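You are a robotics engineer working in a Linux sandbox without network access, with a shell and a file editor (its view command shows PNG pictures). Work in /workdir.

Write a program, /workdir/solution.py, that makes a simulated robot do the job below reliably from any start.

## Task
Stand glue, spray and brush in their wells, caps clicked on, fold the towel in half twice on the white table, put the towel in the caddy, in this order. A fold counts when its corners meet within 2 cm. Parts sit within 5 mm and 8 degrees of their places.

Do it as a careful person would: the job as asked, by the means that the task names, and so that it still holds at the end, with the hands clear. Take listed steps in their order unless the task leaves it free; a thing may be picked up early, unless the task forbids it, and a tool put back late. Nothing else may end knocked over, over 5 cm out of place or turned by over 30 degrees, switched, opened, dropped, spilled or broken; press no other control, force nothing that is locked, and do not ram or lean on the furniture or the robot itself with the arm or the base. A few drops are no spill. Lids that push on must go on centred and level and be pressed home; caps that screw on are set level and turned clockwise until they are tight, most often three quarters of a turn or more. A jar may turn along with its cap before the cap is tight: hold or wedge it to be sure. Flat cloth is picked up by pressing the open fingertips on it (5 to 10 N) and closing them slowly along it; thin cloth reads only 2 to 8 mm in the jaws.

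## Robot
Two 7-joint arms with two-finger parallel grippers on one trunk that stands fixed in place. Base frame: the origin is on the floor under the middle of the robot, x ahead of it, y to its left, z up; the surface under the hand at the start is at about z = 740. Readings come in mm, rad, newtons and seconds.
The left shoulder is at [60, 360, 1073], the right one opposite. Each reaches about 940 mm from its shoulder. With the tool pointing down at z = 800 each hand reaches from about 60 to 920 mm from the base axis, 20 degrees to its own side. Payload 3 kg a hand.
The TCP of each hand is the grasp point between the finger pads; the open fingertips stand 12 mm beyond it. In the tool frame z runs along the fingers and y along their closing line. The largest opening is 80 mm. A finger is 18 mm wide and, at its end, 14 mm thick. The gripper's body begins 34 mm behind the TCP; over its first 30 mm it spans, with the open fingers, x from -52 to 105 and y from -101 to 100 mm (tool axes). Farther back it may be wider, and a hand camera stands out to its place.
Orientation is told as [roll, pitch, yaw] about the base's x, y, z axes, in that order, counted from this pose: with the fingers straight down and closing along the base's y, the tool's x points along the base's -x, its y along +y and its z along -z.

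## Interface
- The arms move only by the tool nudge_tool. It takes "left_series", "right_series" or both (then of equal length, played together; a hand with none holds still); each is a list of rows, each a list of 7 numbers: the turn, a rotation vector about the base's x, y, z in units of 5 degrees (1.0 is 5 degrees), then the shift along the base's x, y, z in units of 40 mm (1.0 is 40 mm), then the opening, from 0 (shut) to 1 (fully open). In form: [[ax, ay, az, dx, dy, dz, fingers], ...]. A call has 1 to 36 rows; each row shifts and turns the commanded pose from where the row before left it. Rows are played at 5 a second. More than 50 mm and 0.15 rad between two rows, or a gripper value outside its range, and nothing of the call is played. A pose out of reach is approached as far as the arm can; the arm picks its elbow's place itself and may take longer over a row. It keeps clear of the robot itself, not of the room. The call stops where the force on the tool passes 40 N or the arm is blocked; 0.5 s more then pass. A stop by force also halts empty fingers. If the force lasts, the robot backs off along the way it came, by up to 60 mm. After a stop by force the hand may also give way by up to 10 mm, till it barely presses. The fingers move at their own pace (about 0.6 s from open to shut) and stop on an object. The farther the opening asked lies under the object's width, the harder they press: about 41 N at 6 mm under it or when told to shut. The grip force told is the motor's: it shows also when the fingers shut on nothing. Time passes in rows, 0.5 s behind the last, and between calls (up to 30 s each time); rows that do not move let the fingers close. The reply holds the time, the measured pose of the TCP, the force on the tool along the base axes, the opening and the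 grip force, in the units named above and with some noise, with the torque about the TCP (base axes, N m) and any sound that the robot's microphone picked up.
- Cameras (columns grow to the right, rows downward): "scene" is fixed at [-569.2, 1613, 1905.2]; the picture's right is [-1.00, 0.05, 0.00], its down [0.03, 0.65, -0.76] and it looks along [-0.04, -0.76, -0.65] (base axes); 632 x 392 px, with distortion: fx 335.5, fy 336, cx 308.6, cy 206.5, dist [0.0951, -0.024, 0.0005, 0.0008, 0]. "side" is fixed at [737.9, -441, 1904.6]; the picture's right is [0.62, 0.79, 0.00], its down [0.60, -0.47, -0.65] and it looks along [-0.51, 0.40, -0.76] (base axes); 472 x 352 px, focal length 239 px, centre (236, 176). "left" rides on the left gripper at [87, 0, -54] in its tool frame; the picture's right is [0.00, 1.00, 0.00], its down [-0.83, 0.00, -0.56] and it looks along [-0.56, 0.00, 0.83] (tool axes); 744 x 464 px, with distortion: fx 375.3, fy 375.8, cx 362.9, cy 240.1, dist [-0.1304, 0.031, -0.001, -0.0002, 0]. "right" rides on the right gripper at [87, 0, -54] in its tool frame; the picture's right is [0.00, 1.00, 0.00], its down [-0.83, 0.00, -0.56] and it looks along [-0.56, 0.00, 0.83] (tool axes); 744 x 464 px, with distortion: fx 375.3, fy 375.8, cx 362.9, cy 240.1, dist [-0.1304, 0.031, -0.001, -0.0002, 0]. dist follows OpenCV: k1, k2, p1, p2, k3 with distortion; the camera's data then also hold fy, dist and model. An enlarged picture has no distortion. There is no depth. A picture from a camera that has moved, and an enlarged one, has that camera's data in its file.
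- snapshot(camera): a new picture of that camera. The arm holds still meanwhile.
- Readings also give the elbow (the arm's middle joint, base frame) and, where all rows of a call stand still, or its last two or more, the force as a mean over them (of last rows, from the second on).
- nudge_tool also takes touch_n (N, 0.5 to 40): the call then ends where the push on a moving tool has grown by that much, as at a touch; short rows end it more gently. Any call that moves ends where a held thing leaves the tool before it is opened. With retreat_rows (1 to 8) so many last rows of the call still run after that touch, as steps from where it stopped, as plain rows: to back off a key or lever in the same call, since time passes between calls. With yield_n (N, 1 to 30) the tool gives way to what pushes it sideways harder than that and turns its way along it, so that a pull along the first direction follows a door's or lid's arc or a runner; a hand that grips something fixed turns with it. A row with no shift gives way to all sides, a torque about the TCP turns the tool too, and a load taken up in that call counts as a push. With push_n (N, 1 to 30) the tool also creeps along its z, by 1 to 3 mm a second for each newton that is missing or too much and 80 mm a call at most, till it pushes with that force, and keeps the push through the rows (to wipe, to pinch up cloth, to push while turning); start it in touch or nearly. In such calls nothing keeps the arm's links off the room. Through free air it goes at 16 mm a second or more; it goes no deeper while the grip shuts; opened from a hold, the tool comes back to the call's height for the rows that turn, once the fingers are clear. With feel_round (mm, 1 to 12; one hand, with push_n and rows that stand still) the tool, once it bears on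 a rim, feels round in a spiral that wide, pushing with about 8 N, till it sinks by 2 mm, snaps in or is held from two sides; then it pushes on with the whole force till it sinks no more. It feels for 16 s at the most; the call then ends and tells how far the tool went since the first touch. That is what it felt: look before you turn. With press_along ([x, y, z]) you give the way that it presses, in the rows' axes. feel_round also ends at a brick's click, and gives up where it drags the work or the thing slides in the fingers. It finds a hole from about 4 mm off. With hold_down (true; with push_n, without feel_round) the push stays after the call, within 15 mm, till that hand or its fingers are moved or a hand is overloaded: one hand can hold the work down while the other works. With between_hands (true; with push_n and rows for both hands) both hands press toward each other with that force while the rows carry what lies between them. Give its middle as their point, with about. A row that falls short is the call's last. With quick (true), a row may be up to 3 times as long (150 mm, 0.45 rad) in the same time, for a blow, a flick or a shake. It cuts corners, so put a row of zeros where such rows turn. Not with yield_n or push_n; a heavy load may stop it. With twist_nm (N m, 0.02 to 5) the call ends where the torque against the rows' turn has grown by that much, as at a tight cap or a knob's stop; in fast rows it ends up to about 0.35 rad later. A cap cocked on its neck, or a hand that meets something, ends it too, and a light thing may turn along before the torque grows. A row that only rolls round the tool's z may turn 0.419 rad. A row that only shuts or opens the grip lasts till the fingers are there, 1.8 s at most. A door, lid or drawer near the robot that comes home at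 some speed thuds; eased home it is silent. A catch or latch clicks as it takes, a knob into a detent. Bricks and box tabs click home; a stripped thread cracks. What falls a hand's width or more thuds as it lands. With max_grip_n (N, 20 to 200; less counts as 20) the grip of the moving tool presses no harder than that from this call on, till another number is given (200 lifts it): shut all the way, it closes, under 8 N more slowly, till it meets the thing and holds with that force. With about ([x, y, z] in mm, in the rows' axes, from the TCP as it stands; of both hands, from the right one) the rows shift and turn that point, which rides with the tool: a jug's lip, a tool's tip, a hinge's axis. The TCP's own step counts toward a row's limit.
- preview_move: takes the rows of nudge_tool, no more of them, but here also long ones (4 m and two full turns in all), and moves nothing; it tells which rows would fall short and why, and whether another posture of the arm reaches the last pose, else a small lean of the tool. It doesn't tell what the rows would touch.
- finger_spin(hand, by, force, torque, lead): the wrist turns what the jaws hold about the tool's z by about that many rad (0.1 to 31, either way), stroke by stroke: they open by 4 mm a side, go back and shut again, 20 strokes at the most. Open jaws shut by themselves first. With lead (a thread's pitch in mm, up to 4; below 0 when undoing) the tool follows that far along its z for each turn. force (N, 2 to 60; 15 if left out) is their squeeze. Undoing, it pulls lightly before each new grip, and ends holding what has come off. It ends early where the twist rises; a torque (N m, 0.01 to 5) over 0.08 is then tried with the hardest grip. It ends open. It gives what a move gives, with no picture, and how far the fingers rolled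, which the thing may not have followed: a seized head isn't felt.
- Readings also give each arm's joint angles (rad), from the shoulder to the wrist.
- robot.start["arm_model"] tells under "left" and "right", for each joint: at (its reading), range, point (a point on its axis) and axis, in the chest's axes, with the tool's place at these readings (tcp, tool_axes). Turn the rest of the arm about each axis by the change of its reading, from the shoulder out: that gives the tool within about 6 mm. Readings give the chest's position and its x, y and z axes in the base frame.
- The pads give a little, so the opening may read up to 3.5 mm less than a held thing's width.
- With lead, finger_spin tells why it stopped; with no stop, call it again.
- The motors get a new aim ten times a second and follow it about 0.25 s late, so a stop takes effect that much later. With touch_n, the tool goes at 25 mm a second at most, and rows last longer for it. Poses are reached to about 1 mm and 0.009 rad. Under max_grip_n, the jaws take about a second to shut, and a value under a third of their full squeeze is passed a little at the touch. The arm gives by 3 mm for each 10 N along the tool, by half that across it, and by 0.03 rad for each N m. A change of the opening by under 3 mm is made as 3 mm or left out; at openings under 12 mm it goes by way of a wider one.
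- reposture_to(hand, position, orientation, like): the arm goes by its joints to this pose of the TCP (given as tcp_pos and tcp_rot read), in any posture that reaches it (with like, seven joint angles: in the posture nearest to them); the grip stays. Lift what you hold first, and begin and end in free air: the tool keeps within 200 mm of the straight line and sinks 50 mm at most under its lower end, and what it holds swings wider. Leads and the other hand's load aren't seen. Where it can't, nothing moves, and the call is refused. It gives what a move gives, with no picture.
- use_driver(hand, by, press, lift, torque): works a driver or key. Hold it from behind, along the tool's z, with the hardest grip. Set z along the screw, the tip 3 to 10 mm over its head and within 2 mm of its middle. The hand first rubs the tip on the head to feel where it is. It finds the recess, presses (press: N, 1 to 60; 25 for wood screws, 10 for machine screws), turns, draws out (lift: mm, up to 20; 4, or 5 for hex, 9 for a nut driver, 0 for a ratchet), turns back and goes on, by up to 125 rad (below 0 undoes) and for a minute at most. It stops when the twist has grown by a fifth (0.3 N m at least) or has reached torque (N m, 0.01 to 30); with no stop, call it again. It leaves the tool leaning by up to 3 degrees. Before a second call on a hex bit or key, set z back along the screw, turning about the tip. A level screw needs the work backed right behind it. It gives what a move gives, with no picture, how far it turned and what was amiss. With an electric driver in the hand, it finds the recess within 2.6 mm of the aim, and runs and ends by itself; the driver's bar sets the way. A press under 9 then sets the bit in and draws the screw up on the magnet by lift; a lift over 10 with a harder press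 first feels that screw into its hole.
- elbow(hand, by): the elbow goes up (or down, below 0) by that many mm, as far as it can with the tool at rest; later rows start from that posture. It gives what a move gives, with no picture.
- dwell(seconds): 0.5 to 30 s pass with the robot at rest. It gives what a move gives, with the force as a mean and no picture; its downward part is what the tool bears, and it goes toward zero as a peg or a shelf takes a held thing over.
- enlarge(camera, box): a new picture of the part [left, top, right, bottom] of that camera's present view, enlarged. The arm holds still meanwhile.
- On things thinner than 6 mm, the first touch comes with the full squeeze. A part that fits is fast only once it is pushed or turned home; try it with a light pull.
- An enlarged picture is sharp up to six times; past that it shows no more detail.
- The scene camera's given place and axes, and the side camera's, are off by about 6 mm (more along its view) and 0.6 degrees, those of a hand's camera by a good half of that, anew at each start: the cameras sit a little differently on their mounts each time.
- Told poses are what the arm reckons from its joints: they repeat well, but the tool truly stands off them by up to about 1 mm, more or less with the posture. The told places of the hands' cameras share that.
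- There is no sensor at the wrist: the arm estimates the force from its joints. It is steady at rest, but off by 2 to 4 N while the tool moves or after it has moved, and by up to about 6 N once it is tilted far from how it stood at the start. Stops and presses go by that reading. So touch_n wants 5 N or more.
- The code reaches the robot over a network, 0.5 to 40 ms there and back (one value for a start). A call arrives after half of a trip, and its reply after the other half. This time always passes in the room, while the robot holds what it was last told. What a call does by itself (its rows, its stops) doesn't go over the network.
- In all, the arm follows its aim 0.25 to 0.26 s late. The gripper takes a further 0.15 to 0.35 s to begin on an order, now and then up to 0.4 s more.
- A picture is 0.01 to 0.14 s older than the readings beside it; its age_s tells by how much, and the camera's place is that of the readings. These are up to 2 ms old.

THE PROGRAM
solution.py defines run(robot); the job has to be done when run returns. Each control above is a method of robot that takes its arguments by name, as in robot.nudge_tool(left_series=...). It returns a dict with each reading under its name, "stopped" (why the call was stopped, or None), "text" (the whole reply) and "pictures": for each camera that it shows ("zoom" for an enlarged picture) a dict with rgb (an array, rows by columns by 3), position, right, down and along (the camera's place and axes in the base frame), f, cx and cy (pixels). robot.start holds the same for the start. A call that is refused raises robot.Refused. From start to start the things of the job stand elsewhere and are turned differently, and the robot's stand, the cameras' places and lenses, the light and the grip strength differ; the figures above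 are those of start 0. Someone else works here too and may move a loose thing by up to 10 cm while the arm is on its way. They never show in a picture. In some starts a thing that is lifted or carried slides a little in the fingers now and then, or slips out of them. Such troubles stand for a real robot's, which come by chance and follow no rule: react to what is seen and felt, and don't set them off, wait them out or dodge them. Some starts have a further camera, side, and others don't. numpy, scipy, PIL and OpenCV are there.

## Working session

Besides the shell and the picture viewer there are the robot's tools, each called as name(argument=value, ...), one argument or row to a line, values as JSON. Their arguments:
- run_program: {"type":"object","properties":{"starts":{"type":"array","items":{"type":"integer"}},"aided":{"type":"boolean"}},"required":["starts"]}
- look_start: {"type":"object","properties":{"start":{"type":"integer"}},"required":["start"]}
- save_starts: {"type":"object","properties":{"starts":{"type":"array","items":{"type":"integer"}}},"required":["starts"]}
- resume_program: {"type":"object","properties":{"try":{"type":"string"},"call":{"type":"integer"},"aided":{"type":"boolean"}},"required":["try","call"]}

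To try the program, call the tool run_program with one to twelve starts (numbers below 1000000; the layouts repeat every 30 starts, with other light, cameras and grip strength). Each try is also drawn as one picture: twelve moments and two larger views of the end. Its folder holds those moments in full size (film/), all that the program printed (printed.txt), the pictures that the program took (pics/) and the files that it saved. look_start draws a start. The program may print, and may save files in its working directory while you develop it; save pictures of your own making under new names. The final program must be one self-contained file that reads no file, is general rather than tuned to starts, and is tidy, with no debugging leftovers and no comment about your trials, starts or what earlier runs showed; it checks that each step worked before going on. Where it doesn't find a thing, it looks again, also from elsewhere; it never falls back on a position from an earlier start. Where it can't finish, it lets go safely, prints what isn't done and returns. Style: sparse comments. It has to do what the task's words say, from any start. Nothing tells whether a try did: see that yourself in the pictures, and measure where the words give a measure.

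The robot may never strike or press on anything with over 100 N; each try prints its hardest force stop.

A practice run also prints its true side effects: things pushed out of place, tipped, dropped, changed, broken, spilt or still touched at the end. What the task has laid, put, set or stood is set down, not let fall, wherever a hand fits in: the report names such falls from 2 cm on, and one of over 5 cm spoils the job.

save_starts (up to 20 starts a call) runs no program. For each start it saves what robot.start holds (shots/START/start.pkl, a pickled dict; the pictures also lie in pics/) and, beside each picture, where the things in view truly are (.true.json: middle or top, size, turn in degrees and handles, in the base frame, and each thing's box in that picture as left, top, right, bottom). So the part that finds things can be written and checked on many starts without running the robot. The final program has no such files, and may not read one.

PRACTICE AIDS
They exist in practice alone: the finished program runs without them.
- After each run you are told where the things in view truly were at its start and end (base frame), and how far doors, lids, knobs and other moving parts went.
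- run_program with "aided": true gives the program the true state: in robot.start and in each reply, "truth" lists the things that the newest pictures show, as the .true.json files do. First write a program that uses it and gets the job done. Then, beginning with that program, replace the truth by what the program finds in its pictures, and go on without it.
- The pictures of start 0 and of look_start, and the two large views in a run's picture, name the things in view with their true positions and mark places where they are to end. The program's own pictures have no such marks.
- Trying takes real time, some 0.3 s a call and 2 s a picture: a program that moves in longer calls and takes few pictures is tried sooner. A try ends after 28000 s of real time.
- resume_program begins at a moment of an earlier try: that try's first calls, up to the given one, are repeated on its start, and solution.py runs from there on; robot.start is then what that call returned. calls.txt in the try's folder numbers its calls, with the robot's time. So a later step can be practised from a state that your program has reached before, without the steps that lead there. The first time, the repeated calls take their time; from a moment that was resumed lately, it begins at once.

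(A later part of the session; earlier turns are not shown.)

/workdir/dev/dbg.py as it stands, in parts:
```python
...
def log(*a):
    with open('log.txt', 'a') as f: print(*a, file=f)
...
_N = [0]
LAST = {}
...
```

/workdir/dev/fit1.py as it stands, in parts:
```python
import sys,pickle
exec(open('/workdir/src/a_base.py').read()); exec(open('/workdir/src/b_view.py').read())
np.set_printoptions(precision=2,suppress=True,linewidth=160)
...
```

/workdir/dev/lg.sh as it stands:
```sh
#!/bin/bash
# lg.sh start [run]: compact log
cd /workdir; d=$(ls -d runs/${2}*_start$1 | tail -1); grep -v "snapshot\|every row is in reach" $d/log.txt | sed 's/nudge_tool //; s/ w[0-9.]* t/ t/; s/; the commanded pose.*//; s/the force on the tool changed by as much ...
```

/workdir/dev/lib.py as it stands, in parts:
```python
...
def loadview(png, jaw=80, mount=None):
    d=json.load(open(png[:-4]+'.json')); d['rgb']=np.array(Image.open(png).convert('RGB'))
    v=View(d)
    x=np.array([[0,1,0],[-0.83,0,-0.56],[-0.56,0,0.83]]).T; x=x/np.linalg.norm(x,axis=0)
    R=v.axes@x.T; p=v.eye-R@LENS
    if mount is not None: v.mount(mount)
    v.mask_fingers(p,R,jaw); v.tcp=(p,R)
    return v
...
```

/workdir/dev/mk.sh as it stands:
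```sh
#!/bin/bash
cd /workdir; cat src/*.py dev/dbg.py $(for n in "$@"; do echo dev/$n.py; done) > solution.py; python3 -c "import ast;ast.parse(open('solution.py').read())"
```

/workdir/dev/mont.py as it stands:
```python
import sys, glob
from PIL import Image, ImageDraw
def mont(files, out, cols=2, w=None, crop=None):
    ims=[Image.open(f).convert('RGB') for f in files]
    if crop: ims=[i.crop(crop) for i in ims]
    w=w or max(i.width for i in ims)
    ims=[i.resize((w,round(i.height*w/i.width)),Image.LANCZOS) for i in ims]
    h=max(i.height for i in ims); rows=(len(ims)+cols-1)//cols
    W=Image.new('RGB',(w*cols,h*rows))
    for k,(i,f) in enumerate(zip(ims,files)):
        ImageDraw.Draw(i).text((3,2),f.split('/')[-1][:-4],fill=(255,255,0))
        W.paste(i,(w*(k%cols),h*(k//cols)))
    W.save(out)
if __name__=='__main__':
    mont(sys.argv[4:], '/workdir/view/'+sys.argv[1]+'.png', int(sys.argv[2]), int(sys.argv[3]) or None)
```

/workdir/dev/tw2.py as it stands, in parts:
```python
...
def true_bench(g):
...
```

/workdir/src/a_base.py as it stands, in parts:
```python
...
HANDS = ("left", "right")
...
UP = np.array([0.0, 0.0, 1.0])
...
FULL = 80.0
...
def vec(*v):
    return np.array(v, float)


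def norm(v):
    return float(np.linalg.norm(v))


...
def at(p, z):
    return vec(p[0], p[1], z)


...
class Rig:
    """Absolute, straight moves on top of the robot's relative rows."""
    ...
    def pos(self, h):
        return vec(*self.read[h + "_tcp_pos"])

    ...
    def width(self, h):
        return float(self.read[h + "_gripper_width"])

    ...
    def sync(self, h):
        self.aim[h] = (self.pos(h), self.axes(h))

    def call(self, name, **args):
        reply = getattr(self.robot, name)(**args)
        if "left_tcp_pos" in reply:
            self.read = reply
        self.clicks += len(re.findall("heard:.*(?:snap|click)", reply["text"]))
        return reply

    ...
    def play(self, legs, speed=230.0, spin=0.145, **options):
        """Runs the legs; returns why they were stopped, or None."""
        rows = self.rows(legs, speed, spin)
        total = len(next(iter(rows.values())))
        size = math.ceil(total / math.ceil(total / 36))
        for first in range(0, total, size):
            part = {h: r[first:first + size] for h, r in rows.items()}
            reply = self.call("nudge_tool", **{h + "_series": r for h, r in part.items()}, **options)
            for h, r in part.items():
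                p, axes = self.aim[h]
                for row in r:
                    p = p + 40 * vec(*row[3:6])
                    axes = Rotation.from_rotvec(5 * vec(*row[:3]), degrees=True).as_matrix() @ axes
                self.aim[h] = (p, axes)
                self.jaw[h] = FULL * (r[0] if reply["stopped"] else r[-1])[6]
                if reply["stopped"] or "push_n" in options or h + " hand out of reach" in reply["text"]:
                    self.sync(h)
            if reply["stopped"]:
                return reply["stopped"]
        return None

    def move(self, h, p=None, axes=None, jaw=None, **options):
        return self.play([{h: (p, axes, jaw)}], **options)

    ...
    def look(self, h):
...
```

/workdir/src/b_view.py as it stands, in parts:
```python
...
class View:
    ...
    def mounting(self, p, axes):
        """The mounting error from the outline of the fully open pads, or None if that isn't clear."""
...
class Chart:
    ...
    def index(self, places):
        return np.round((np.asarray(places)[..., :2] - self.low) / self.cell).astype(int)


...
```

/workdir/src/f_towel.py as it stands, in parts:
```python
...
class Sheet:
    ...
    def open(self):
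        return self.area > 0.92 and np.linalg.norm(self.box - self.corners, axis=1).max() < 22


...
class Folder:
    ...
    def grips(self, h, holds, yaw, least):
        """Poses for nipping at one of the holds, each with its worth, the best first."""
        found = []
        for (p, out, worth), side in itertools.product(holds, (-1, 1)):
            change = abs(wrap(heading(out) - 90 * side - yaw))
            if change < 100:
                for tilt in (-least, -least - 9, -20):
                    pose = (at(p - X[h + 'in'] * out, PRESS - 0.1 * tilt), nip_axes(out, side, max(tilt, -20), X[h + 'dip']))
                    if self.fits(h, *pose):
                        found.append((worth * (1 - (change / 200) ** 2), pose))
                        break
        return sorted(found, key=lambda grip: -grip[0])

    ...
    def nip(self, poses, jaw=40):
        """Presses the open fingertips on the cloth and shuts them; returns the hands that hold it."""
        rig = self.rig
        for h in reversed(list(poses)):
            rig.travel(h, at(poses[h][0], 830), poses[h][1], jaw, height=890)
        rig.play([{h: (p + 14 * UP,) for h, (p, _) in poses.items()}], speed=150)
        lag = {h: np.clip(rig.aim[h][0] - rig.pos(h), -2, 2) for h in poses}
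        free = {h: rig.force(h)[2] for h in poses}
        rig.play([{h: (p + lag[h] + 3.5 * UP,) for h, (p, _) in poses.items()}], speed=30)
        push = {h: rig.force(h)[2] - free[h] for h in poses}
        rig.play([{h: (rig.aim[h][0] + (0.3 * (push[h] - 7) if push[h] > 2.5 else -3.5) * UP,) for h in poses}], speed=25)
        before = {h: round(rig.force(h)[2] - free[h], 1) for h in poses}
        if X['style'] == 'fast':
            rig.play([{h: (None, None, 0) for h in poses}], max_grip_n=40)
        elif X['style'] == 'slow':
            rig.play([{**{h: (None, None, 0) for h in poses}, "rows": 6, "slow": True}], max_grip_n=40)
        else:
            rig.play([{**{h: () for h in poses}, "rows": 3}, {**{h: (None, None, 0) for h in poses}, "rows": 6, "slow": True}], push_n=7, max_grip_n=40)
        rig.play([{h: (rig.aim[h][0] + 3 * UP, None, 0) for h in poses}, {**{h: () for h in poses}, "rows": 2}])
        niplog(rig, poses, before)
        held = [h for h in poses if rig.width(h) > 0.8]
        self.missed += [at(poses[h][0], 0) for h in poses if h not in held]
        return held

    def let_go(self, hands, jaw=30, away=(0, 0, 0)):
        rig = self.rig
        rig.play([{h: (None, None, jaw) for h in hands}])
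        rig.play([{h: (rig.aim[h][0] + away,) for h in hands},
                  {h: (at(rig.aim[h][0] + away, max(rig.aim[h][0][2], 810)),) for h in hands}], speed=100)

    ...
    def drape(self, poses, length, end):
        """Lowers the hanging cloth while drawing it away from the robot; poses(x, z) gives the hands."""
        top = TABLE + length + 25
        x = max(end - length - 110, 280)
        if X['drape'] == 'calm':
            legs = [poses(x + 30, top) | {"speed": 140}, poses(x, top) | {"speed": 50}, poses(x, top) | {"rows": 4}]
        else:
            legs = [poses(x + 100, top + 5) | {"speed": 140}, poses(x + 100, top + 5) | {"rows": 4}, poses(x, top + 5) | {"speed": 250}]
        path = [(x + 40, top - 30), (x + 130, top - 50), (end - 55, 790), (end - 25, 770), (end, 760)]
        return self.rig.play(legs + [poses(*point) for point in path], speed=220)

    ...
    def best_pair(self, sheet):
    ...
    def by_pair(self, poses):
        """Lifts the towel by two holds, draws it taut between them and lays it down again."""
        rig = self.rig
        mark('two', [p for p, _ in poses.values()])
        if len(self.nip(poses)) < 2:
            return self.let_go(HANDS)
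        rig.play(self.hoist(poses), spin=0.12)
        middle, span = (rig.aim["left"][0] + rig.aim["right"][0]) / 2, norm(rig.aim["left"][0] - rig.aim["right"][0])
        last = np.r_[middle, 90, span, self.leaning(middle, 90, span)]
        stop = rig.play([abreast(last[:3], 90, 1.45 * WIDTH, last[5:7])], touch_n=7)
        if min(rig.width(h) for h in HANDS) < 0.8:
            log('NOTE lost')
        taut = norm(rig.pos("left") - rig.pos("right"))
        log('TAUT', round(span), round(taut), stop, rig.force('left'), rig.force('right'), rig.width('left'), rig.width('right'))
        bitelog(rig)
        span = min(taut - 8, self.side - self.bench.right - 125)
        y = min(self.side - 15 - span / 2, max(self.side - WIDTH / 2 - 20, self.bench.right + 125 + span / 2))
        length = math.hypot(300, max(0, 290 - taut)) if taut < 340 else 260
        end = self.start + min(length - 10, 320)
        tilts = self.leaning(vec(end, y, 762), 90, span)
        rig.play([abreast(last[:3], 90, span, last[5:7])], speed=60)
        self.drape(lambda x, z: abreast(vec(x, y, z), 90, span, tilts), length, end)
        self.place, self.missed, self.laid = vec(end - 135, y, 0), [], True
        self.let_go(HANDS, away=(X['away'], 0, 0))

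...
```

```bash
cd /workdir; cat > dev/an33.py <<'E'
import glob,json,sys,re,ast,collections,numpy as np
run=sys.argv[1]; N=[]; B=[]
for d in sorted(glob.glob(f'/workdir/runs/{run}_start*')):
    seq=[];last=[]
    for l in open(d+'/log.txt'):
        if l.startswith('NIPD'): r=json.loads(l[5:]); r['s']=d.split('start')[1]; N.append(r); last=(last+[r])[-2:]; seq.append('' if r['w']>0.8 else r['h'][0])
        if l.startswith('BITE'):
            b=ast.literal_eval(l[5:l.index(' low')])
            for r,x in zip(last,b): r['bite']=x
        if l.startswith('SHEET'): seq.append(' '+l.split()[3][1:])
        if l.startswith('TAUT'): seq.append('/'+l.split()[2])
        if l.startswith('ACT one'): seq.append('o')
        if l.startswith('NOTE lost'): seq.append('L')
    print(d.split('start')[1],''.join(seq))
for name,sel in (('flat corner',lambda r:r['cz']<=2 and r['d']<42),('other',lambda r:not(r['cz']<=2 and r['d']<42))):
    S=[r for r in N if sel(r)]; print(name,len(S),np.mean([r['w']>0.8 for r in S]).round(2))
    for k in ('h','style','inset','dip'):
        print('  ',k,{v:'%d/%d'%(sum(r['w']>0.8 for r in S if r[k]==v),sum(1 for r in S if r[k]==v)) for v in sorted({r[k] for r in S})})
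    for r in S:
        if r['w']<=0.8: print('     miss',{k:r[k] for k in ('s','h','style','inset','dip','F','d','cz','area')})
for i in sorted({r['inset'] for r in N}):
    print(i,[(r['dip'],r['w'],int(np.linalg.norm(r['bite'])),int(r['bite'][2])) for r in N if r['inset']==i and 'bite' in r and r['cz']<=2 and r['d']<42])
E
python3 dev/an33.py 033; grep -h "stopped\|passed" runs/033_start17/log.txt | grep -v "changed by as much" | cut -c1-330
```

```text
0  .18/354 .55/192 .67/224 .96/283 .89/246 .98l .97/277 .97/286 .87/292 .00/281 .98/289 .99/285 .90
1  .19/245 .59/214 .67/221 .76/276 .79/275 .88/249 .79/285 .78/285 .81/288 .86L/457 .37/403 .41/250 .45
13  .18/255 .56l .59/287 .82/302 .80r .80r .81r .80/292 .94/283 .88L/460 .36/213 .40/218 .68
17  .18/366 .42/225 .56/262 .67/291 .73/256 .87/211 .67/216 .64/170 .65/285 .65/207 .63/348 .40L/261 .26
2  .24/271 .63/292 .97l .96/287 .88/288 .90L/336 .37L/316 .47o .39L/338 .34or .34o .44/246 .52
3  .19o .33r .34/418 .37/260 .41/406 .33/224 .43L/456 .29/259 .56/282 .58/282 .83L/350 .27/280 .65
4  .23L/457 .35/439 .49/400 .43/234 .41/405 .30l .30/392 .27/268 .65/252 .71/280 .62/244 .67/185 .69
5  .18/385 .59/292 .98r .98r .98r .98/285 .99/287 .92L/458 .35/270 .93r .92lr .90/283 .92
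8  .19/282 .45r .46/262 .75/277 .96/280 .84/244 .88/214 .82/276 .90/280 .88/220 .85/282 .96r .95
9  .24r .25r .31r .32L/457 .29/181 .64/278 .88/287 .89r .87/286 .86/284 .98/289 .99/284 .98
flat corner 98 0.85
   h {'left': '35/39', 'right': '48/59'}
   style {'fast': '30/36', 'push': '26/32', 'slow': '27/30'}
   inset {6: '14/18', 12: '19/19', 18: '17/21', 26: '33/40'}
   dip {0: '32/33', 1.5: '26/29', 3: '25/36'}
     miss {'s': '0', 'h': 'left', 'style': 'push', 'inset': 26, 'dip': 3, 'F': 5.6, 'd': 20, 'cz': 0.0, 'area': 0.98}
     miss {'s': '13', 'h': 'left', 'style': 'push', 'inset': 6, 'dip': 3, 'F': 5.9, 'd': 16, 'cz': 1.0, 'area': 0.56}
     miss {'s': '13', 'h': 'right', 'style': 'fast', 'inset': 6, 'dip': 3, 'F': 8.9, 'd': 14, 'cz': 0.0, 'area': 0.8}
     miss {'s': '13', 'h': 'right', 'style': 'fast', 'inset': 26, 'dip': 3, 'F': 0.8, 'd': 33, 'cz': 1.0, 'area': 0.8}
     miss {'s': '13', 'h': 'right', 'style': 'push', 'inset': 6, 'dip': 3, 'F': 6.4, 'd': 17, 'cz': 1.0, 'area': 0.81}
     miss {'s': '2', 'h': 'left', 'style': 'push', 'inset': 26, 'dip': 3, 'F': 3.6, 'd': 20, 'cz': 1.0, 'area': 0.97}
     miss {'s': '2', 'h': 'right', 'style': 'fast', 'inset': 6, 'dip': 0, 'F': 2.9, 'd': 25, 'cz': 1.0, 'area': 0.34}
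     miss {'s': '4', 'h': 'left', 'style': 'push', 'inset': 18, 'dip': 3, 'F': 6.4, 'd': 21, 'cz': 1.0, 'area': 0.3}
     miss {'s': '5', 'h': 'right', 'style': 'fast', 'inset': 18, 'dip': 1.5, 'F': 5.7, 'd': 14, 'cz': 1.0, 'area': 0.98}
     miss {'s': '5', 'h': 'right', 'style': 'slow', 'inset': 26, 'dip': 1.5, 'F': 14.5, 'd': 32, 'cz': 2.0, 'area': 0.98}
     miss {'s': '5', 'h': 'right', 'style': 'push', 'inset': 26, 'dip': 3, 'F': 7.2, 'd': 19, 'cz': 1.0, 'area': 0.93}
     miss {'s': '5', 'h': 'right', 'style': 'fast', 'inset': 26, 'dip': 1.5, 'F': -0.6, 'd': 31, 'cz': 2.0, 'area': 0.92}
     miss {'s': '8', 'h': 'right', 'style': 'slow', 'inset': 18, 'dip': 3, 'F': 10.6, 'd': 23, 'cz': 1.0, 'area': 0.45}
     miss {'s': '8', 'h': 'right', 'style': 'slow', 'inset': 18, 'dip': 3, 'F': 7.8, 'd': 15, 'cz': 1.0, 'area': 0.96}
     miss {'s': '9', 'h': 'right', 'style': 'fast', 'inset': 26, 'dip': 3, 'F': 4.7, 'd': 6, 'cz': 1.0, 'area': 0.89}
other 138 0.96
   h {'left': '76/77', 'right': '56/61'}
   style {'fast': '46/48', 'push': '41/43', 'slow': '45/47'}
   inset {6: '42/43', 12: '35/35', 18: '31/34', 26: '24/26'}
   dip {0: '36/37', 1.5: '54/56', 3: '42/45'}
     miss {'s': '3', 'h': 'right', 'style': 'push', 'inset': 18, 'dip': 0, 'F': 4.0, 'd': 42, 'cz': 6.0, 'area': 0.33}
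     miss {'s': '5', 'h': 'right', 'style': 'slow', 'inset': 26, 'dip': 3, 'F': 8.0, 'd': 34, 'cz': 3.0, 'area': 0.98}
     miss {'s': '5', 'h': 'left', 'style': 'fast', 'inset': 6, 'dip': 1.5, 'F': 2.1, 'd': 24, 'cz': 3.0, 'area': 0.92}
     miss {'s': '9', 'h': 'right', 'style': 'slow', 'inset': 26, 'dip': 3, 'F': 5.8, 'd': 28, 'cz': 4.0, 'area': 0.24}
     miss {'s': '9', 'h': 'right', 'style': 'fast', 'inset': 18, 'dip': 3, 'F': 6.0, 'd': 31, 'cz': 3.0, 'area': 0.25}
     miss {'s': '9', 'h': 'right', 'style': 'push', 'inset': 18, 'dip': 1.5, 'F': 8.9, 'd': 25, 'cz': 4.0, 'area': 0.31}
6 [(0, 2.0, 19, -14), (0, 2.7, 22, -17), (3, 3.0, 31, -31), (0, 2.5, 43, -40), (3, 8.3, 21, -18), (3, 3.1, 44, -42), (0, 2.5, 24, -15), (1.5, 2.5, 29, -22), (3, 2.8, 22, -21), (0, 1.6, 59, -56), (0, 2.2, 25, -20), (3, 2.4, 14, -13), (3, 6.4, 19, -15)]
12 [(1.5, 2.8, 88, -83), (0, 2.2, 17, -14), (1.5, 2.5, 19, -14), (1.5, 2.2, 19, -14), (1.5, 3.6, 14, -14), (1.5, 2.5, 13, -12), (1.5, 2.5, 16, -13), (0, 2.5, 15, -13), (1.5, 2.6, 21, -13), (1.5, 4.5, 44, -19), (3, 11.2, 23, -21), (3, 2.4, 21, -20), (0, 2.8, 20, -13), (1.5, 2.4, 17, -12), (3, 2.7, 20, -14), (1.5, 7.8, 54, -17), (3, 2.8, 26, -23), (1.5, 2.5, 18, -12)]
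18 [(0, 2.0, 18, -16), (0, 2.5, 18, -13), (0, 2.1, 41, -33), (3, 2.1, 23, -6), (3, 2.5, 26, -13), (1.5, 2.8, 16, -14), (1.5, 3.4, 18, -12), (0, 2.2, 68, -58), (0, 2.0, 18, -15), (3, 1.9, 22, -14), (0, 2.5, 23, -13), (1.5, 1.9, 21, -12), (1.5, 2.3, 19, -13), (0, 2.4, 20, -15), (0, 2.5, 13, -13)]
26 [(3, 2.8, 22, -16), (3, 1.7, 31, -29), (3, 2.2, 31, -27), (0, 2.5, 27, -20), (3, 2.3, 48, -47), (0, 2.5, 31, -25), (1.5, 4.9, 45, -44), (3, 2.5, 26, -19), (1.5, 2.0, 20, -13), (3, 1.5, 457, -304), (3, 3.1, 32, -28), (0, 2.5, 79, -74), (3, 5.0, 46, -40), (0, 2.6, 29, -24), (0, 2.6, 32, -29), (0, 2.9, 33, -27), (1.5, 3.2, 355, -29), (0, 2.9, 36, -27), (0, 3.6, 48, -44), (0, 3.0, 413, -312), (1.5, 3.0, 28, -24), (1.5, 2.4, 31, -20), (0, 2.8, 36, -29), (1.5, 2.4, 30, -24), (1.5, 1.5, 466, 7), (0, 2.3, 30, -28), (1.5, 3.8, 34, -28), (0, 2.4, 30, -27), (3, 2.1, 33, -8), (3, 2.3, 34, -31)]
#110 nudge_tool w1.6 t239.0 | L [435.9, -188.8, 802.2] r[1, -3, -87] F[1.3, -0.4, -0.9] w39.8 g0 | R [435.0, -399.9, 753.9] r[-1, -3, 91] F[-0.6, -2.0, -2.1] w40.0 g0 !! stopped in row 3 (right hand): the force on the tool passed its limit at 40 N (the readings are from after the stop); the commanded pose is now the measured one
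#127 nudge_tool w1.8 t273.5 | L [449.5, -283.4, 802.4] r[0, -11, -89] F[-1.4, 0.1, -1.3] w40.0 g0 | R [435.8, -431.6, 755.4] r[-3, -11, 92] F[0.1, -1.8, -3.0] w40.3 g0 !! stopped in row 3 (right hand): the force on the tool passed its limit at 40 N (the readings are from after the stop); the commanded pose is now the measured on
#144 nudge_tool w2.2 t311.5 | L [468.9, -173.2, 793.5] r[3, -1, -106] F[0.1, 0.7, 0.0] w40.0 g0 | R [387.5, -391.4, 754.0] r[-3, -1, 98] F[-0.7, -2.5, 2.2] w40.0 g0 !! stopped in row 3 (right hand): the force on the tool passed its limit at 46 N (the readings are from after the stop); the commanded pose is now the measured one
#161 nudge_tool w1.4 t359.8 | L [517.5, -233.3, 799.6] r[3, -5, -106] F[-0.4, 0.0, -1.3] w40.0 g0 | R [447.9, -416.5, 754.0] r[-1, -5, 70] F[-1.4, -4.1, -0.1] w39.8 g0 !! stopped in row 3 (right hand): the force on the tool passed its limit at 66 N (the readings are from after the stop); the commanded pose is now the measured on
#164 nudge_tool w6.9 t365.9 | L [518.5, -236.2, 756.0] r[3, -5, -106] F[-0.8, 0.8, 0.1] w6.2 g0 | R [447.8, -416.0, 755.6] r[-2, -5, 70] F[0.2, -0.5, 1.4] w6.2 g3 !! stopped in row 8 (left hand): the held thing left the tool; the commanded pose is now the measured one
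#178 nudge_tool w1.8 t393.6 | L [464.3, -203.9, 799.9] r[3, 0, -79] F[0.4, -0.8, -0.5] w40.0 g0 | R [682.3, -410.0, 754.4] r[0, 1, 134] F[0.4, -1.3, 0.7] w39.8 g1 !! stopped in row 3 (right hand): the force on the tool passed its limit at 40 N (the readings are from after the stop); the commanded pose is now the measured one
```

```bash
cd /workdir && grep -B7 "^#161 " runs/033_start17/log.txt | grep "^#" | cut -c1-420; echo; for s in 1 2 3 4 5 9 13 17; do grep -B14 "^NOTE lost" runs/033_start$s/log.txt | grep "^NIPD\|left the tool\|^NOTE" | sed 's/"//g; s/, area.*//; s/nudge_tool.*!!//' | cut -c1-130 | tr '\n' ' '; echo; done; cat > dev/an33b.py <<'E'
import glob,json,sys,re,ast,numpy as np
run=sys.argv[1]; R=[]
for d in sorted(glob.glob(f'/workdir/runs/{run}_start*')):
    X={};taut=None
    for l in open(d+'/log.txt'):
        if l.startswith('X '): X=eval(l[2:].replace('np.float64',''))
        if l.startswith('TAUT'): taut=int(l.split()[2])
        if l.startswith('BITE'): low=l[l.index('low'):].strip(); b=ast.literal_eval(l[5:l.index(' low')])
        if l.startswith('   own'): own=np.array(ast.literal_eval(l[7:l.index(' open')]))
        if l.startswith('SHEET'):
            if taut and 270<taut<305 and max(np.linalg.norm(b,axis=1))<45:
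                o=own[np.argsort(own[:,0])]
                R.append((X.get('drape'),X.get('away'),d.split('start')[1],l.split()[1],l.split()[3],'near x',o[:2,0].tolist(),'z',(o[:2,2]-740).tolist(),'far x',o[2:,0].tolist(),'z',(o[2:,2]-740).tolist(),low))
            taut=None
for r in sorted(R): print(*r)
E
python3 dev/an33b.py 033
```

```text
#158 preview_move w0.4 every row is in reach
#159 nudge_tool w1.7 t354.2 | R [446.2, -415.0, 780.5] r[-2, -5, 70] F[-0.4, -0.9, -2.7] w39.8 g0
#160 nudge_tool w2.3 t358.7 | L [517.5, -234.1, 828.7] r[3, -5, -106] F[0.4, -0.6, -0.9] w40.0 g0
#161 nudge_tool w1.4 t359.8 | L [517.5, -233.3, 799.6] r[3, -5, -106] F[-0.4, 0.0, -1.3] w40.0 g0 | R [447.9, -416.5, 754.0] r[-1, -5, 70] F[-1.4, -4.1, -0.1] w39.8 g0 !! stopped in row 3 (right hand): the force on the tool passed its limit at 66 N (the readings are from after the stop); the commanded pose is now the measured one

NIPD {h: left, style: push, inset: 18, dip: 3, F: 7.7, w: 2.1, d: 9, cz: 2.0 NIPD {h: right, style: push, inset: 18, dip: 1.5, F: 5.0, w: 7.0, d: 7, cz: 24.0 #166  stopped in row 4 (right hand): the held thing left the tool; the commanded pose is now the measured one NOTE lost 
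NIPD {h: left, style: fast, inset: 26, dip: 0, F: 4.3, w: 2.9, d: 24, cz: 1.0 NIPD {h: right, style: fast, inset: 26, dip: 1.5, F: 6.4, w: 3.2, d: 21, cz: 1.0 #94  stopped in row 1 (right hand): the held thing left the tool; the commanded pose is now the measured one NOTE lost NIPD {h: left, style: slow, inset: 18, dip: 1.5, F: 8.2, w: 11.2, d: 103, cz: 1.0 NIPD {h: right, style: slow, inset: 18, dip: 1.5, F: 4.3, w: 7.0, d: 11, cz: 32.0 #111  stopped in row 1 (left hand): the held thing left the tool; the commanded pose is now the measured one NOTE lost NIPD {h: left, style: fast, inset: 18, dip: 1.5, F: 5.3, w: 3.8, d: 65, cz: 2.0 NIPD {h: right, style: fast, inset: 12, dip: 3, F: 4.5, w: 2.6, d: 54, cz: 10.0 #143  stopped in row 3 (left hand): the held thing left the tool; the commanded pose is now the measured one NOTE lost 
NIPD {h: left, style: fast, inset: 18, dip: 1.5, F: 4.3, w: 3.0, d: 19, cz: 14.0 NIPD {h: right, style: fast, inset: 26, dip: 0, F: 8.9, w: 3.0, d: 21, cz: 1.0 #107  stopped in row 2 (right hand): the held thing left the tool; the commanded pose is now the measured one NOTE lost NIPD {h: left, style: fast, inset: 26, dip: 0, F: 6.7, w: 2.5, d: 19, cz: 17.0 NIPD {h: right, style: fast, inset: 12, dip: 3, F: 6.3, w: 11.2, d: 8, cz: 1.0 #175  stopped in row 1 (left hand): the held thing left the tool; the commanded pose is now the measured one NOTE lost 
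NIPD {h: left, style: slow, inset: 6, dip: 1.5, F: 4.9, w: 2.0, d: 17, cz: 9.0 NIPD {h: right, style: slow, inset: 18, dip: 1.5, F: 6.0, w: 6.8, d: 29, cz: 39.0 #13  stopped in row 4 (right hand): the held thing left the tool; the commanded pose is now the measured one NOTE lost 
NIPD {h: left, style: fast, inset: 6, dip: 1.5, F: 4.6, w: 1.9, d: 7, cz: 22.0 NIPD {h: right, style: fast, inset: 26, dip: 1.5, F: 8.1, w: 1.5, d: 16, cz: 1.0 NOTE lost 
NIPD {h: left, style: slow, inset: 26, dip: 3, F: 5.7, w: 2.1, d: 31, cz: 1.0 NIPD {h: right, style: slow, inset: 6, dip: 3, F: 8.4, w: 7.1, d: 12, cz: 11.0 #49  stopped in row 3 (right hand): the held thing left the tool; the commanded pose is now the measured one NOTE lost 
NIPD {h: left, style: fast, inset: 6, dip: 1.5, F: 11.0, w: 2.2, d: 16, cz: 7.0 NIPD {h: right, style: fast, inset: 26, dip: 3, F: 10.5, w: 1.5, d: 23, cz: 1.0 NOTE lost 
NIPD {h: left, style: push, inset: 12, dip: 3, F: 2.1, w: 8.1, d: 27, cz: 12.0 NIPD {h: right, style: push, inset: 26, dip: 0, F: 9.3, w: 3.1, d: 57, cz: 1.0 NOTE lost 
calm 0 0 10 1.00 near x [365, 380] z [10, 1] far x [677, 689] z [1, 12] low [741. 763.] z 1056.3
calm 0 0 13 0.90 near x [377, 395] z [4, 4] far x [635, 647] z [6, 7] low [769. 775.] z 1060.3
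calm 0 0 5 0.89 near x [401, 427] z [1, 1] far x [649, 654] z [4, 8] low [779. 784.] z 1060.1
calm 0 0 8 0.97 near x [396, 412] z [14, 1] far x [702, 721] z [2, 3] low [770. 786.] z 1059.2
calm 0 0 9 0.87 near x [398, 407] z [4, 10] far x [639, 650] z [6, 14] low [778. 778.] z 1060.1
calm 0 1 6 0.88 near x [398, 403] z [20, 5] far x [648, 660] z [14, 3] low [776. 783.] z 1059.8
calm 0 3 11 0.83 near x [408, 433] z [7, 30] far x [638, 642] z [6, 3] low [782. 792.] z 1060.2
calm 0 5 3 0.98 near x [365, 383] z [3, 4] far x [679, 690] z [1, 14] low [746. 760.] z 1055.8
calm 0 5 7 0.99 near x [366, 378] z [1, 1] far x [681, 692] z [1, 1] low [746. 767.] z 1060.7
calm 0 8 2 0.45 near x [480, 612] z [6, 35] far x [663, 672] z [20, 1] low [ 835. 1016.] z 1061.7
calm 0 8 5 0.96 near x [381, 397] z [3, 1] far x [690, 694] z [3, 9] low [762. 778.] z 1058.7
calm 30 0 11 0.98 near x [379, 380] z [6, 3] far x [683, 685] z [17, 12] low [761. 764.] z 1060.7
calm 30 1 8 0.78 near x [430, 484] z [21, 1] far x [664, 666] z [4, 2] low [793. 795.] z 1059.9
calm 30 13 10 0.88 near x [402, 434] z [7, 1] far x [666, 716] z [5, 19] low [770. 806.] z 1060.4
calm 30 13 4 0.82 near x [380, 396] z [1, 1] far x [680, 682] z [25, 15] low [763. 796.] z 1060.0
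calm 30 2 3 0.97 near x [363, 384] z [9, 2] far x [674, 689] z [1, 4] low [749. 763.] z 1060.1
calm 30 2 5 0.88 near x [400, 402] z [1, 1] far x [647, 666] z [9, 7] low [766. 775.] z 1056.0
calm 30 5 8 0.92 near x [383, 407] z [8, 10] far x [664, 687] z [3, 15] low [761. 761.] z 1056.3
calm 30 8 10 0.88 near x [396, 403] z [1, 1] far x [652, 692] z [5, 25] low [777. 790.] z 1059.1
calm 30 8 12 0.96 near x [391, 395] z [1, 1] far x [691, 701] z [12, 3] low [769. 779.] z 1058.4
calm 30 8 6 0.84 near x [400, 482] z [6, 1] far x [667, 715] z [14, 1] low [769. 796.] z 1058.1
calm 30 9 12 0.99 near x [388, 392] z [1, 1] far x [694, 702] z [13, 8] low [764. 770.] z 1059.7
calm 30 9 13 0.98 near x [381, 382] z [1, 1] far x [674, 687] z [18, 15] low [769. 771.] z 1060.9
swing 0 0 12 0.99 near x [367, 380] z [2, 1] far x [680, 689] z [4, 13] low [756. 764.] z 1059.6
swing 0 5 13 0.92 near x [382, 397] z [1, 1] far x [678, 690] z [1, 9] low [757. 776.] z 1055.9
swing 0 8 9 0.90 near x [384, 408] z [1, 23] far x [686, 695] z [17, 1] low [760. 779.] z 1062.1
swing 0 9 10 0.86 near x [416, 457] z [1, 1] far x [656, 695] z [6, 21] low [778. 779.] z 1057.5
swing 0 9 7 0.88 near x [390, 403] z [1, 1] far x [653, 672] z [8, 28] low [752. 781.] z 1056.8
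swing 0 9 8 0.89 near x [382, 439] z [1, 1] far x [638, 661] z [13, 16] low [775. 783.] z 1060.1
swing 30 1 10 0.86 near x [398, 448] z [1, 1] far x [633, 649] z [7, 7] low [764. 781.] z 1056.8
swing 30 13 5 0.80 near x [409, 456] z [1, 6] far x [631, 684] z [2, 1] low [790. 815.] z 1060.2
swing 30 13 9 0.94 near x [397, 405] z [1, 1] far x [683, 696] z [12, 10] low [779. 783.] z 1059.8
swing 30 2 6 0.90 near x [382, 403] z [4, 1] far x [649, 661] z [3, 15] low [760. 782.] z 1056.1
swing 30 9 11 0.98 near x [366, 404] z [1, 1] far x [678, 707] z [5, 11] low [764. 801.] z 1060.5
```

```bash
cd /workdir && W=230 dev/lg.sh 9 033 | grep "^#4[7-9]\|^#5[0-2]"; W=230 dev/lg.sh 2 033 | grep "^#9[2-6]"; echo; grep "^#" runs/033_start17/log.txt | awk -F'[# ]' '$2>=96 && $2<=110' | sed 's/nudge_tool w[0-9.]* //; s/F\[[^]]*\]//g' | cut -c1-330
```

```text
#47 t106.3 | L [472.0, -44.0, 755.1] r[3, -2, -117] F[-1.5, -0.1, 5.9] w2.1 g36 | R [417.2, -261.0, 754.4] r[3, -2, 43] F[0.4, -2.6, 13.7] w8.1 g11
#48 t107.4 | L [471.9, -43.9, 755.6] r[3, -2, -117] F[-0.8, -0.3, 2.1] w2.1 g36 | R [416.4, -260.8, 755.3] r[3, -2, 43] F[1.4, -2.3, 6.4] w7.1 g7
#49 t108.6 | L [470.0, -42.5, 833.8] r[0, -2, -116] F[-0.3, -0.2, -0.2] w2.1 g36 | R [416.0, -260.2, 834.9] r[0, -2, 44] F[-0.1, -1.2, 1.3] w0.0 g23 !!  3 (right hand): the held thing left the tool
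#50 t114.0 | L [443.1, 77.4, 834.7] r[0, -3, -90] F[-0.4, 0.5, 0.0] w2.1 g36 | R [442.8, -379.5, 834.1] r[0, -3, 90] F[1.1, -1.3, 2.6] w0.0 g24
#52 t114.8 | L [442.9, 73.6, 834.5] r[0, -3, -90] F[-1.1, 0.8, 0.4] w2.1 g35 | R [443.1, -375.7, 834.1] r[0, -3, 90] F[0.7, -1.8, 2.3] w0.0 g24
#92 t201.3 | L [411.2, -195.9, 754.5] r[0, 0, -84] F[1.5, 1.0, 0.6] w2.9 g4 | R [429.7, -475.0, 754.5] r[-1, 0, 100] F[0.4, 0.1, 2.4] w3.2 g3
#93 t204.6 | L [431.7, -157.5, 1058.5] r[0, 0, -90] F[1.4, -1.3, 0.2] w2.9 g4 | R [430.2, -439.2, 1060.1] r[0, 0, 90] F[0.5, -0.1, -0.3] w2.9 g3
#94 t206.1 | L [432.2, -130.5, 1058.3] r[0, 0, -90] F[1.1, -0.5, -1.5] w2.9 g4 | R [429.8, -466.8, 1060.3] r[0, 0, 90] F[-0.1, -1.4, -0.1] w0.0 g19 !!  1 (right hand): the held thing left the tool
#96 t207.6 | L [430.2, -132.9, 1059.7] r[0, 0, -90] F[1.7, 0.4, -1.2] w2.9 g4 | R [430.4, -460.8, 1060.0] r[0, 0, 90] F[0.4, -2.4, 1.3] w0.0 g20

#96 t210.4 | L [422.5, -249.7, 753.9] r[0, -3, -93]  w2.2 g30 | R [403.9, -450.4, 754.2] r[-1, -4, 87]  w2.0 g30
#97 t211.6 | L [422.4, -249.2, 754.1] r[0, -3, -93]  w2.2 g30 | R [403.4, -450.3, 754.7] r[0, -4, 87]  w2.0 g30
#98 t213.7 | L [430.1, -204.7, 1055.5] r[0, -6, -90]  w2.2 g29 | R [429.0, -408.7, 1056.7] r[1, -6, 90]  w2.0 g30
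#99 t214.8 | L [429.6, -201.4, 1055.8] r[0, -6, -90]  w2.2 g30 | R [429.6, -412.6, 1056.9] r[1, -6, 90]  w2.0 g30 !! stopped in row 1 (right hand): the force on the tool changed by as much as was asked; the commanded pose now lies on the row's line, as far along as the tool got
#100 snapshot w0.9 {'camera': 'left'}
#101 t215.7 | L [430.5, -205.0, 1060.0] r[0, -6, -90]  w2.2 g30 | R [430.3, -409.7, 1059.9] r[0, -6, 90]  w2.0 g30
#102 t221.2 | L [664.3, -224.1, 762.6] r[0, -20, -90]  w2.2 g30 | R [671.7, -429.7, 760.1] r[0, -6, 90]  w2.0 g30 !! left hand out of reach, approached as far as the arm can: row 24 (row 24: the arm is stretched; short by 9.0 mm and 0.0 rad)
#103 t222.5 | L [664.4, -224.0, 762.6] r[0, -20, -90]  w30.2 g0 | R [671.5, -429.5, 759.8] r[0, -6, 90]  w30.0 g0
#104 t223.2 | L [664.3, -224.1, 762.7] r[0, -20, -90]  w30.2 g0 | R [686.8, -429.5, 760.1] r[0, -6, 90]  w30.0 g0 !! left hand out of reach, approached as far as the arm can: row 1 (row 1: the arm is stretched; short by 15.0 mm and 0.0 rad)
#105 t228.2 | L [431.4, 279.9, 1000.1] r[0, 0, -90]  w79.8 g0
#106 t230.8 | R [521.7, -272.8, 1104.0] r[0, 25, 90]  w80.1 g0
#107 snapshot w0.9 {'camera': 'right'}
#107 preview_move w0.4 every row is in reach
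#108 t234.1 | R [434.8, -400.1, 779.2] r[-1, -3, 91]  w40.0 g0
#109 t237.9 | L [435.0, -189.0, 829.5] r[1, -3, -87]  w39.8 g0
#110 t239.0 | L [435.9, -188.8, 802.2] r[1, -3, -87]  w39.8 g0 | R [435.0, -399.9, 753.9] r[-1, -3, 91]  w40.0 g0 !! stopped in row 3 (right hand): the force on the tool passed its limit at 40 N (the readings are from after the stop); the commanded pose is now the measured one
```

```bash
cd /workdir && python3 - <<'E'
p='src/a_base.py'; s=open(p).read()
a=s.index("            for h, r in part.items():\n                p, axes = self.aim[h]"); b=s.index("    def move(self")
s=s[:a]+'''            stop = reply["stopped"] or ("out of reach" if "hand out of reach" in reply["text"] else None)
            for h, r in part.items():
                p, axes = self.aim[h]
                for row in r:
                    p = p + 40 * vec(*row[3:6])
                    axes = Rotation.from_rotvec(5 * vec(*row[:3]), degrees=True).as_matrix() @ axes
                self.aim[h] = (p, axes)
                self.jaw[h] = FULL * (r[0] if stop else r[-1])[6]
                if norm(p - self.pos(h)) > 8 and not stop and "push_n" not in options: log('NOTE desync', h, (p - self.pos(h)).round())
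                if stop or "push_n" in options or norm(p - self.pos(h)) > 8:
                    self.sync(h)
            if stop:
                return stop
        return None

'''+s[b:]
open(p,'w').write(s)
p='src/f_towel.py'; s=open(p).read()
a=s.index("        if X['style'] == 'fast':"); b=s.index("        niplog(")
s=s[:a]+'''        rig.play([{h: (None, None, 0) for h in poses}], max_grip_n=40)
        rig.play([{h: (rig.aim[h][0] + 3 * UP, None, 0) for h in poses}, {**{h: () for h in poses}, "rows": 2}], max_grip_n=200)
'''+s[b:]
s=s.replace("X[h + 'in'] * out","12 * out").replace(", X[h + 'dip']))",", 0))")
a=s.index("        if X['drape'] == 'calm':"); b=s.index("        path = [(x + 40, top - 30)")
s=s[:a]+'''        legs = [poses(x + 100, top + 5) | {"speed": 140}, poses(x + 100, top + 5) | {"rows": 4}, poses(x, top + 5) | {"speed": 250}]
'''+s[b:]
s=s.replace("self.let_go(HANDS, away=(X['away'], 0, 0))","release(self)")
open(p,'w').write(s)
E
grep -n "^SHEET 12" -B3 runs/033_start9/log.txt | cut -c1-150; tail -3 runs/033_start9/calls.txt | cut -c1-150; grep -n "snapshot" runs/033_start9/calls.txt | tail -4 | cut -c1-120
cat > dev/e25.py <<'E'
X = {}
def niplog(rig, poses, before): log('NIP', before, [(rig.width(h), rig.read[h + '_grip_force']) for h in poses])
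def bitelog(rig): pass
def two(g, note):
    for h in HANDS:
        v = g.look(h); cv2.imwrite('pic_%03d_%s.png' % (_N[0], note), v.rgb[140:, 180:560, ::-1])
    c = np.array(LAST['towel']['own_corners'])
    log('REL', note, [(c[np.linalg.norm(c - X['p'][h], axis=1).argmin()] - at(X['p'][h], 740)).round().tolist() for h in HANDS])
def release(f):
    g = f.rig; X['p'] = {h: g.pos(h) for h in HANDS}; two(g, 'end')
    jaw, fwd = X['v']
    g.play([{**{h: (g.aim[h][0] + (fwd, 0, 0), None, jaw) for h in HANDS}, 'rows': 3, 'slow': True}]); two(g, 'open')
    g.play([{h: (at(g.aim[h][0], 800),) for h in HANDS}], speed=80); two(g, 'up')
def resumed(robot, near=246, right=-522):
    g = Rig(robot); g.read = g.call('dwell', seconds=0.5); g.call('snapshot', camera='scene'); robot.start['truth'] = []
    for h in HANDS: g.sync(h); g.jaw[h] = g.width(h)
    b = true_bench(g); t = LAST['white tableT']['top']; b.near, b.far, b.right = t[0] - 398, t[0] + 180, t[1] - 338
    return g, b
def run(robot):
    g, b = resumed(robot)
    f = Folder(b); f.place = vec(530, -110, 0)
    for v in ((30, 0), (60, 0), (60, 25)):
        X['v'] = v
        f.by_pair(f.best_pair(f.look()))
    f.look()
E
dev/mk.sh tw2 e25
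```

```text
275-#171 nudge_tool w2.0 t351.0 | R [527.6, -63.3, 1155.3] r[0, 25, 90] F[1.5, -1.3, 2.2] w80.0 g0
276-#172 snapshot w0.8 {'camera': 'right'}
277-   own [[392, -279, 741], [702, -275, 748], [694, 36, 753], [388, 28, 741]] open 1.0 top 753.0 {}
278:SHEET 12 area 0.99 [314. 317.] [ 545. -125.] [7. 5. 5. 6.]
199 380.1 s nudge_tool
200 383.6 s nudge_tool
201 383.6 s snapshot
176:176 336.2 s snapshot
183:183 351.0 s snapshot
194:194 367.8 s snapshot
201:201 383.6 s snapshot
```

resume_program(
  try="033_start9",
  call=183,
  aided=true,
)

```text
start 9: the program ran to its end; ended at 424 s after 53 calls; force stops 0; side effects: none; picture: runs/034_start9/film.png
truly, at the start (base frame, mm): glue stick middle [428.0, 334.0, 786.0], turned 85.0 degrees; bed spray middle [416.0, 213.0, 792.0], turned 85.0 degrees; nozzle brush middle [539.0, 261.0, 752.0], turned 175.0 degrees; glue cap middle [476.0, 207.0, 757.0], turned 85.0 degrees; spray cap middle [488.0, 329.0, 760.0], turned 85.0 degrees; towel middle [431.0, -160.0, 764.0], its own corners [[383.0, -165.0, 742.0], [428.0, -270.0, 750.0], [426.0, -155.0, 794.0], [471.0, -30.0, 741.0]], 25% lying open; white table top [646.0, -183.0, 740.0], turned -90.0 degrees; caddy top [477.0, 267.0, 744.0], turned 85.0 degrees; caddy middle [447.0, 270.0, 756.0], turned 85.0 degrees; fan carrier middle [636.0, 639.0, 764.0], turned 0.0 degrees; winder leaflet middle [935.0, -293.0, 873.0], turned -90.0 degrees; box leaflet middle [935.0, 157.0, 873.0], turned -90.0 degrees
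truly, at the end (base frame, mm): glue stick middle [428.0, 334.0, 786.0], turned 85.0 degrees; bed spray middle [416.0, 213.0, 792.0], turned 85.0 degrees; nozzle brush middle [539.0, 261.0, 752.0], turned 175.0 degrees; glue cap middle [476.0, 207.0, 757.0], turned 85.0 degrees; spray cap middle [488.0, 329.0, 760.0], turned 85.0 degrees; towel middle [492.0, -101.0, 742.0], its own corners [[641.0, -262.0, 741.0], [332.0, -245.0, 744.0], [343.0, 54.0, 741.0], [642.0, 37.0, 750.0]], 97% lying open; white table top [646.0, -183.0, 740.0], turned -90.0 degrees; caddy top [477.0, 267.0, 744.0], turned 85.0 degrees; caddy middle [447.0, 270.0, 756.0], turned 85.0 degrees
```

```bash
cd /workdir && grep "^NIP\|^REL\|^TAUT\|^NOTE\|^SHEET\|own" runs/034_start9/log.txt | sed 's/np.float64//g' | cut -c1-130;  python3 dev/mont.py s 6 300 runs/034_start9/pic_*.png
```

```text
   own [[392, -279, 741], [702, -275, 748], [694, 36, 753], [388, 28, 741]] open 1.0 top 753.0 {}
SHEET 1 area 1.04 [322. 325.] [ 542. -131.] [9. 5. 6. 7.]
NIP {'left': (7.5), 'right': (5.9)} [(1.8, 35.9), (1.8, 36.2)]
TAUT 281 291 stopped in row 1 (right hand): the force on the tool changed by as much as was asked; the commanded pose now lies on 
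REL end [[-0.0, 14.0, 9.0], [-0.0, -1.0, 19.0]]
REL open [[2.0, 11.0, 18.0], [14.0, -1.0, 12.0]]
REL up [[12.0, 13.0, 10.0], [18.0, 0.0, 1.0]]
   own [[679, -260, 741], [366, -260, 741], [371, 55, 741], [672, 39, 750]] open 1.0 top 750.0 {}
SHEET 2 area 1.03 [322. 325.] [ 519. -114.] [ 5.  4. 13.  9.]
NIP {'left': (5.6), 'right': (6.3)} [(1.6, 36.0), (0.0, 28.2)]
   own [[658, -260, 741], [351, -248, 741], [357, 53, 741], [654, 39, 750]] open 0.97 top 751.0 {}
SHEET 3 area 1.01 [316. 324.] [ 503. -112.] [13.  5. 13.  8.]
NIP {'left': (7.5), 'right': (8.8)} [(1.8, 35.8), (0.0, 25.7)]
   own [[641, -262, 741], [332, -245, 744], [343, 54, 741], [642, 37, 750]] open 0.97 top 751.0 {}
SHEET 4 area 1.01 [317. 323.] [ 489. -112.] [10.  5. 14.  9.]
```

View /workdir/view/s.png

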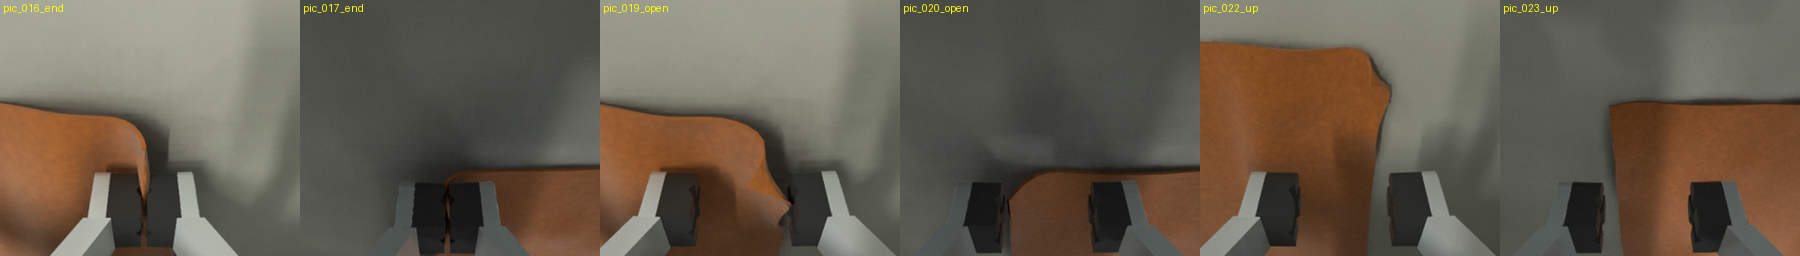

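```bash
cd /workdir && cat > /tmp/m.py <<'E'
exec(open('/workdir/dev/lib.py').read())
for d in ['034_start9','033_start9','033_start0','033_start2','033_start8','033_start17']:
    E=[]
    for f in sorted(glob.glob(f'/workdir/runs/{d}/pics/*_right.png'))[1:9]:
        v=loadview(f); v.open[:]=True; e=v.mounting(*v.tcp)
        E.append('None' if e is None else str(e[:3].round(1)))
    print(d,' '.join(E))
E
time python3 /tmp/m.py; python3 dev/mont.py s 2 744 $(ls runs/034_start9/pics/*_right.png | sed -n 2p) $(ls runs/033_start9/pics/*_right.png | sed -n 2p)
```

```text
034_start9 [-0.6 -4.3  1.8] None None None [-0.6 -4.3  1.8] [-0.7 -4.5  1.3] [-0.6 -4.3  1.8]
033_start9 [-0.6 -4.4  1.6] [-0.6 -4.3  1.8] [-0.6 -4.6  1.2] [-0.6 -4.4  1.8] [-0.6 -4.5  1.5] [-0.6 -4.4  1.5] [-0.6 -4.3  1.8] None
033_start0 [-3.9  1.5 -5.9] [-3.9  1.4 -5.8] [-4.   1.3 -6.4] [-3.9  1.5 -5.9] [-3.9  1.5 -5.8] [-3.9  1.3 -6.3] [-3.9  1.5 -5.8] [-3.9  1.3 -6.5]
033_start2 [ 1.1 -0.5 -0.3] [ 1.1 -0.5 -0.2] [ 1.1 -0.6 -0.7] [ 1.1 -0.6 -0.5] [ 1.1 -0.6 -0.5] [ 1.1 -0.5 -0.2] [ 1.1 -0.5 -0.4] [ 1.1 -0.5 -0.2]
033_start8 [ 0.4  1.8 -1.3] [ 0.4  1.8 -1.2] [ 0.3  1.7 -1.4] [ 0.4  1.8 -1.2] [ 0.3  1.6 -1.7] [ 0.3  1.7 -1.5] [ 0.3  1.6 -1.9] [ 0.4  1.7 -1.4]
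033_start17 [ 1.8  2.5 -4.7] [ 1.8  2.5 -4.6] [ 1.8  2.3 -5. ] [ 1.8  2.3 -4.7] [ 1.8  2.4 -4.7] [ 1.8  2.2 -5.1] [ 1.8  2.3 -4.9] [ 1.8  2.3 -4.7]
real	0m6.833s
user	0m6.742s
sys	0m0.156s
```

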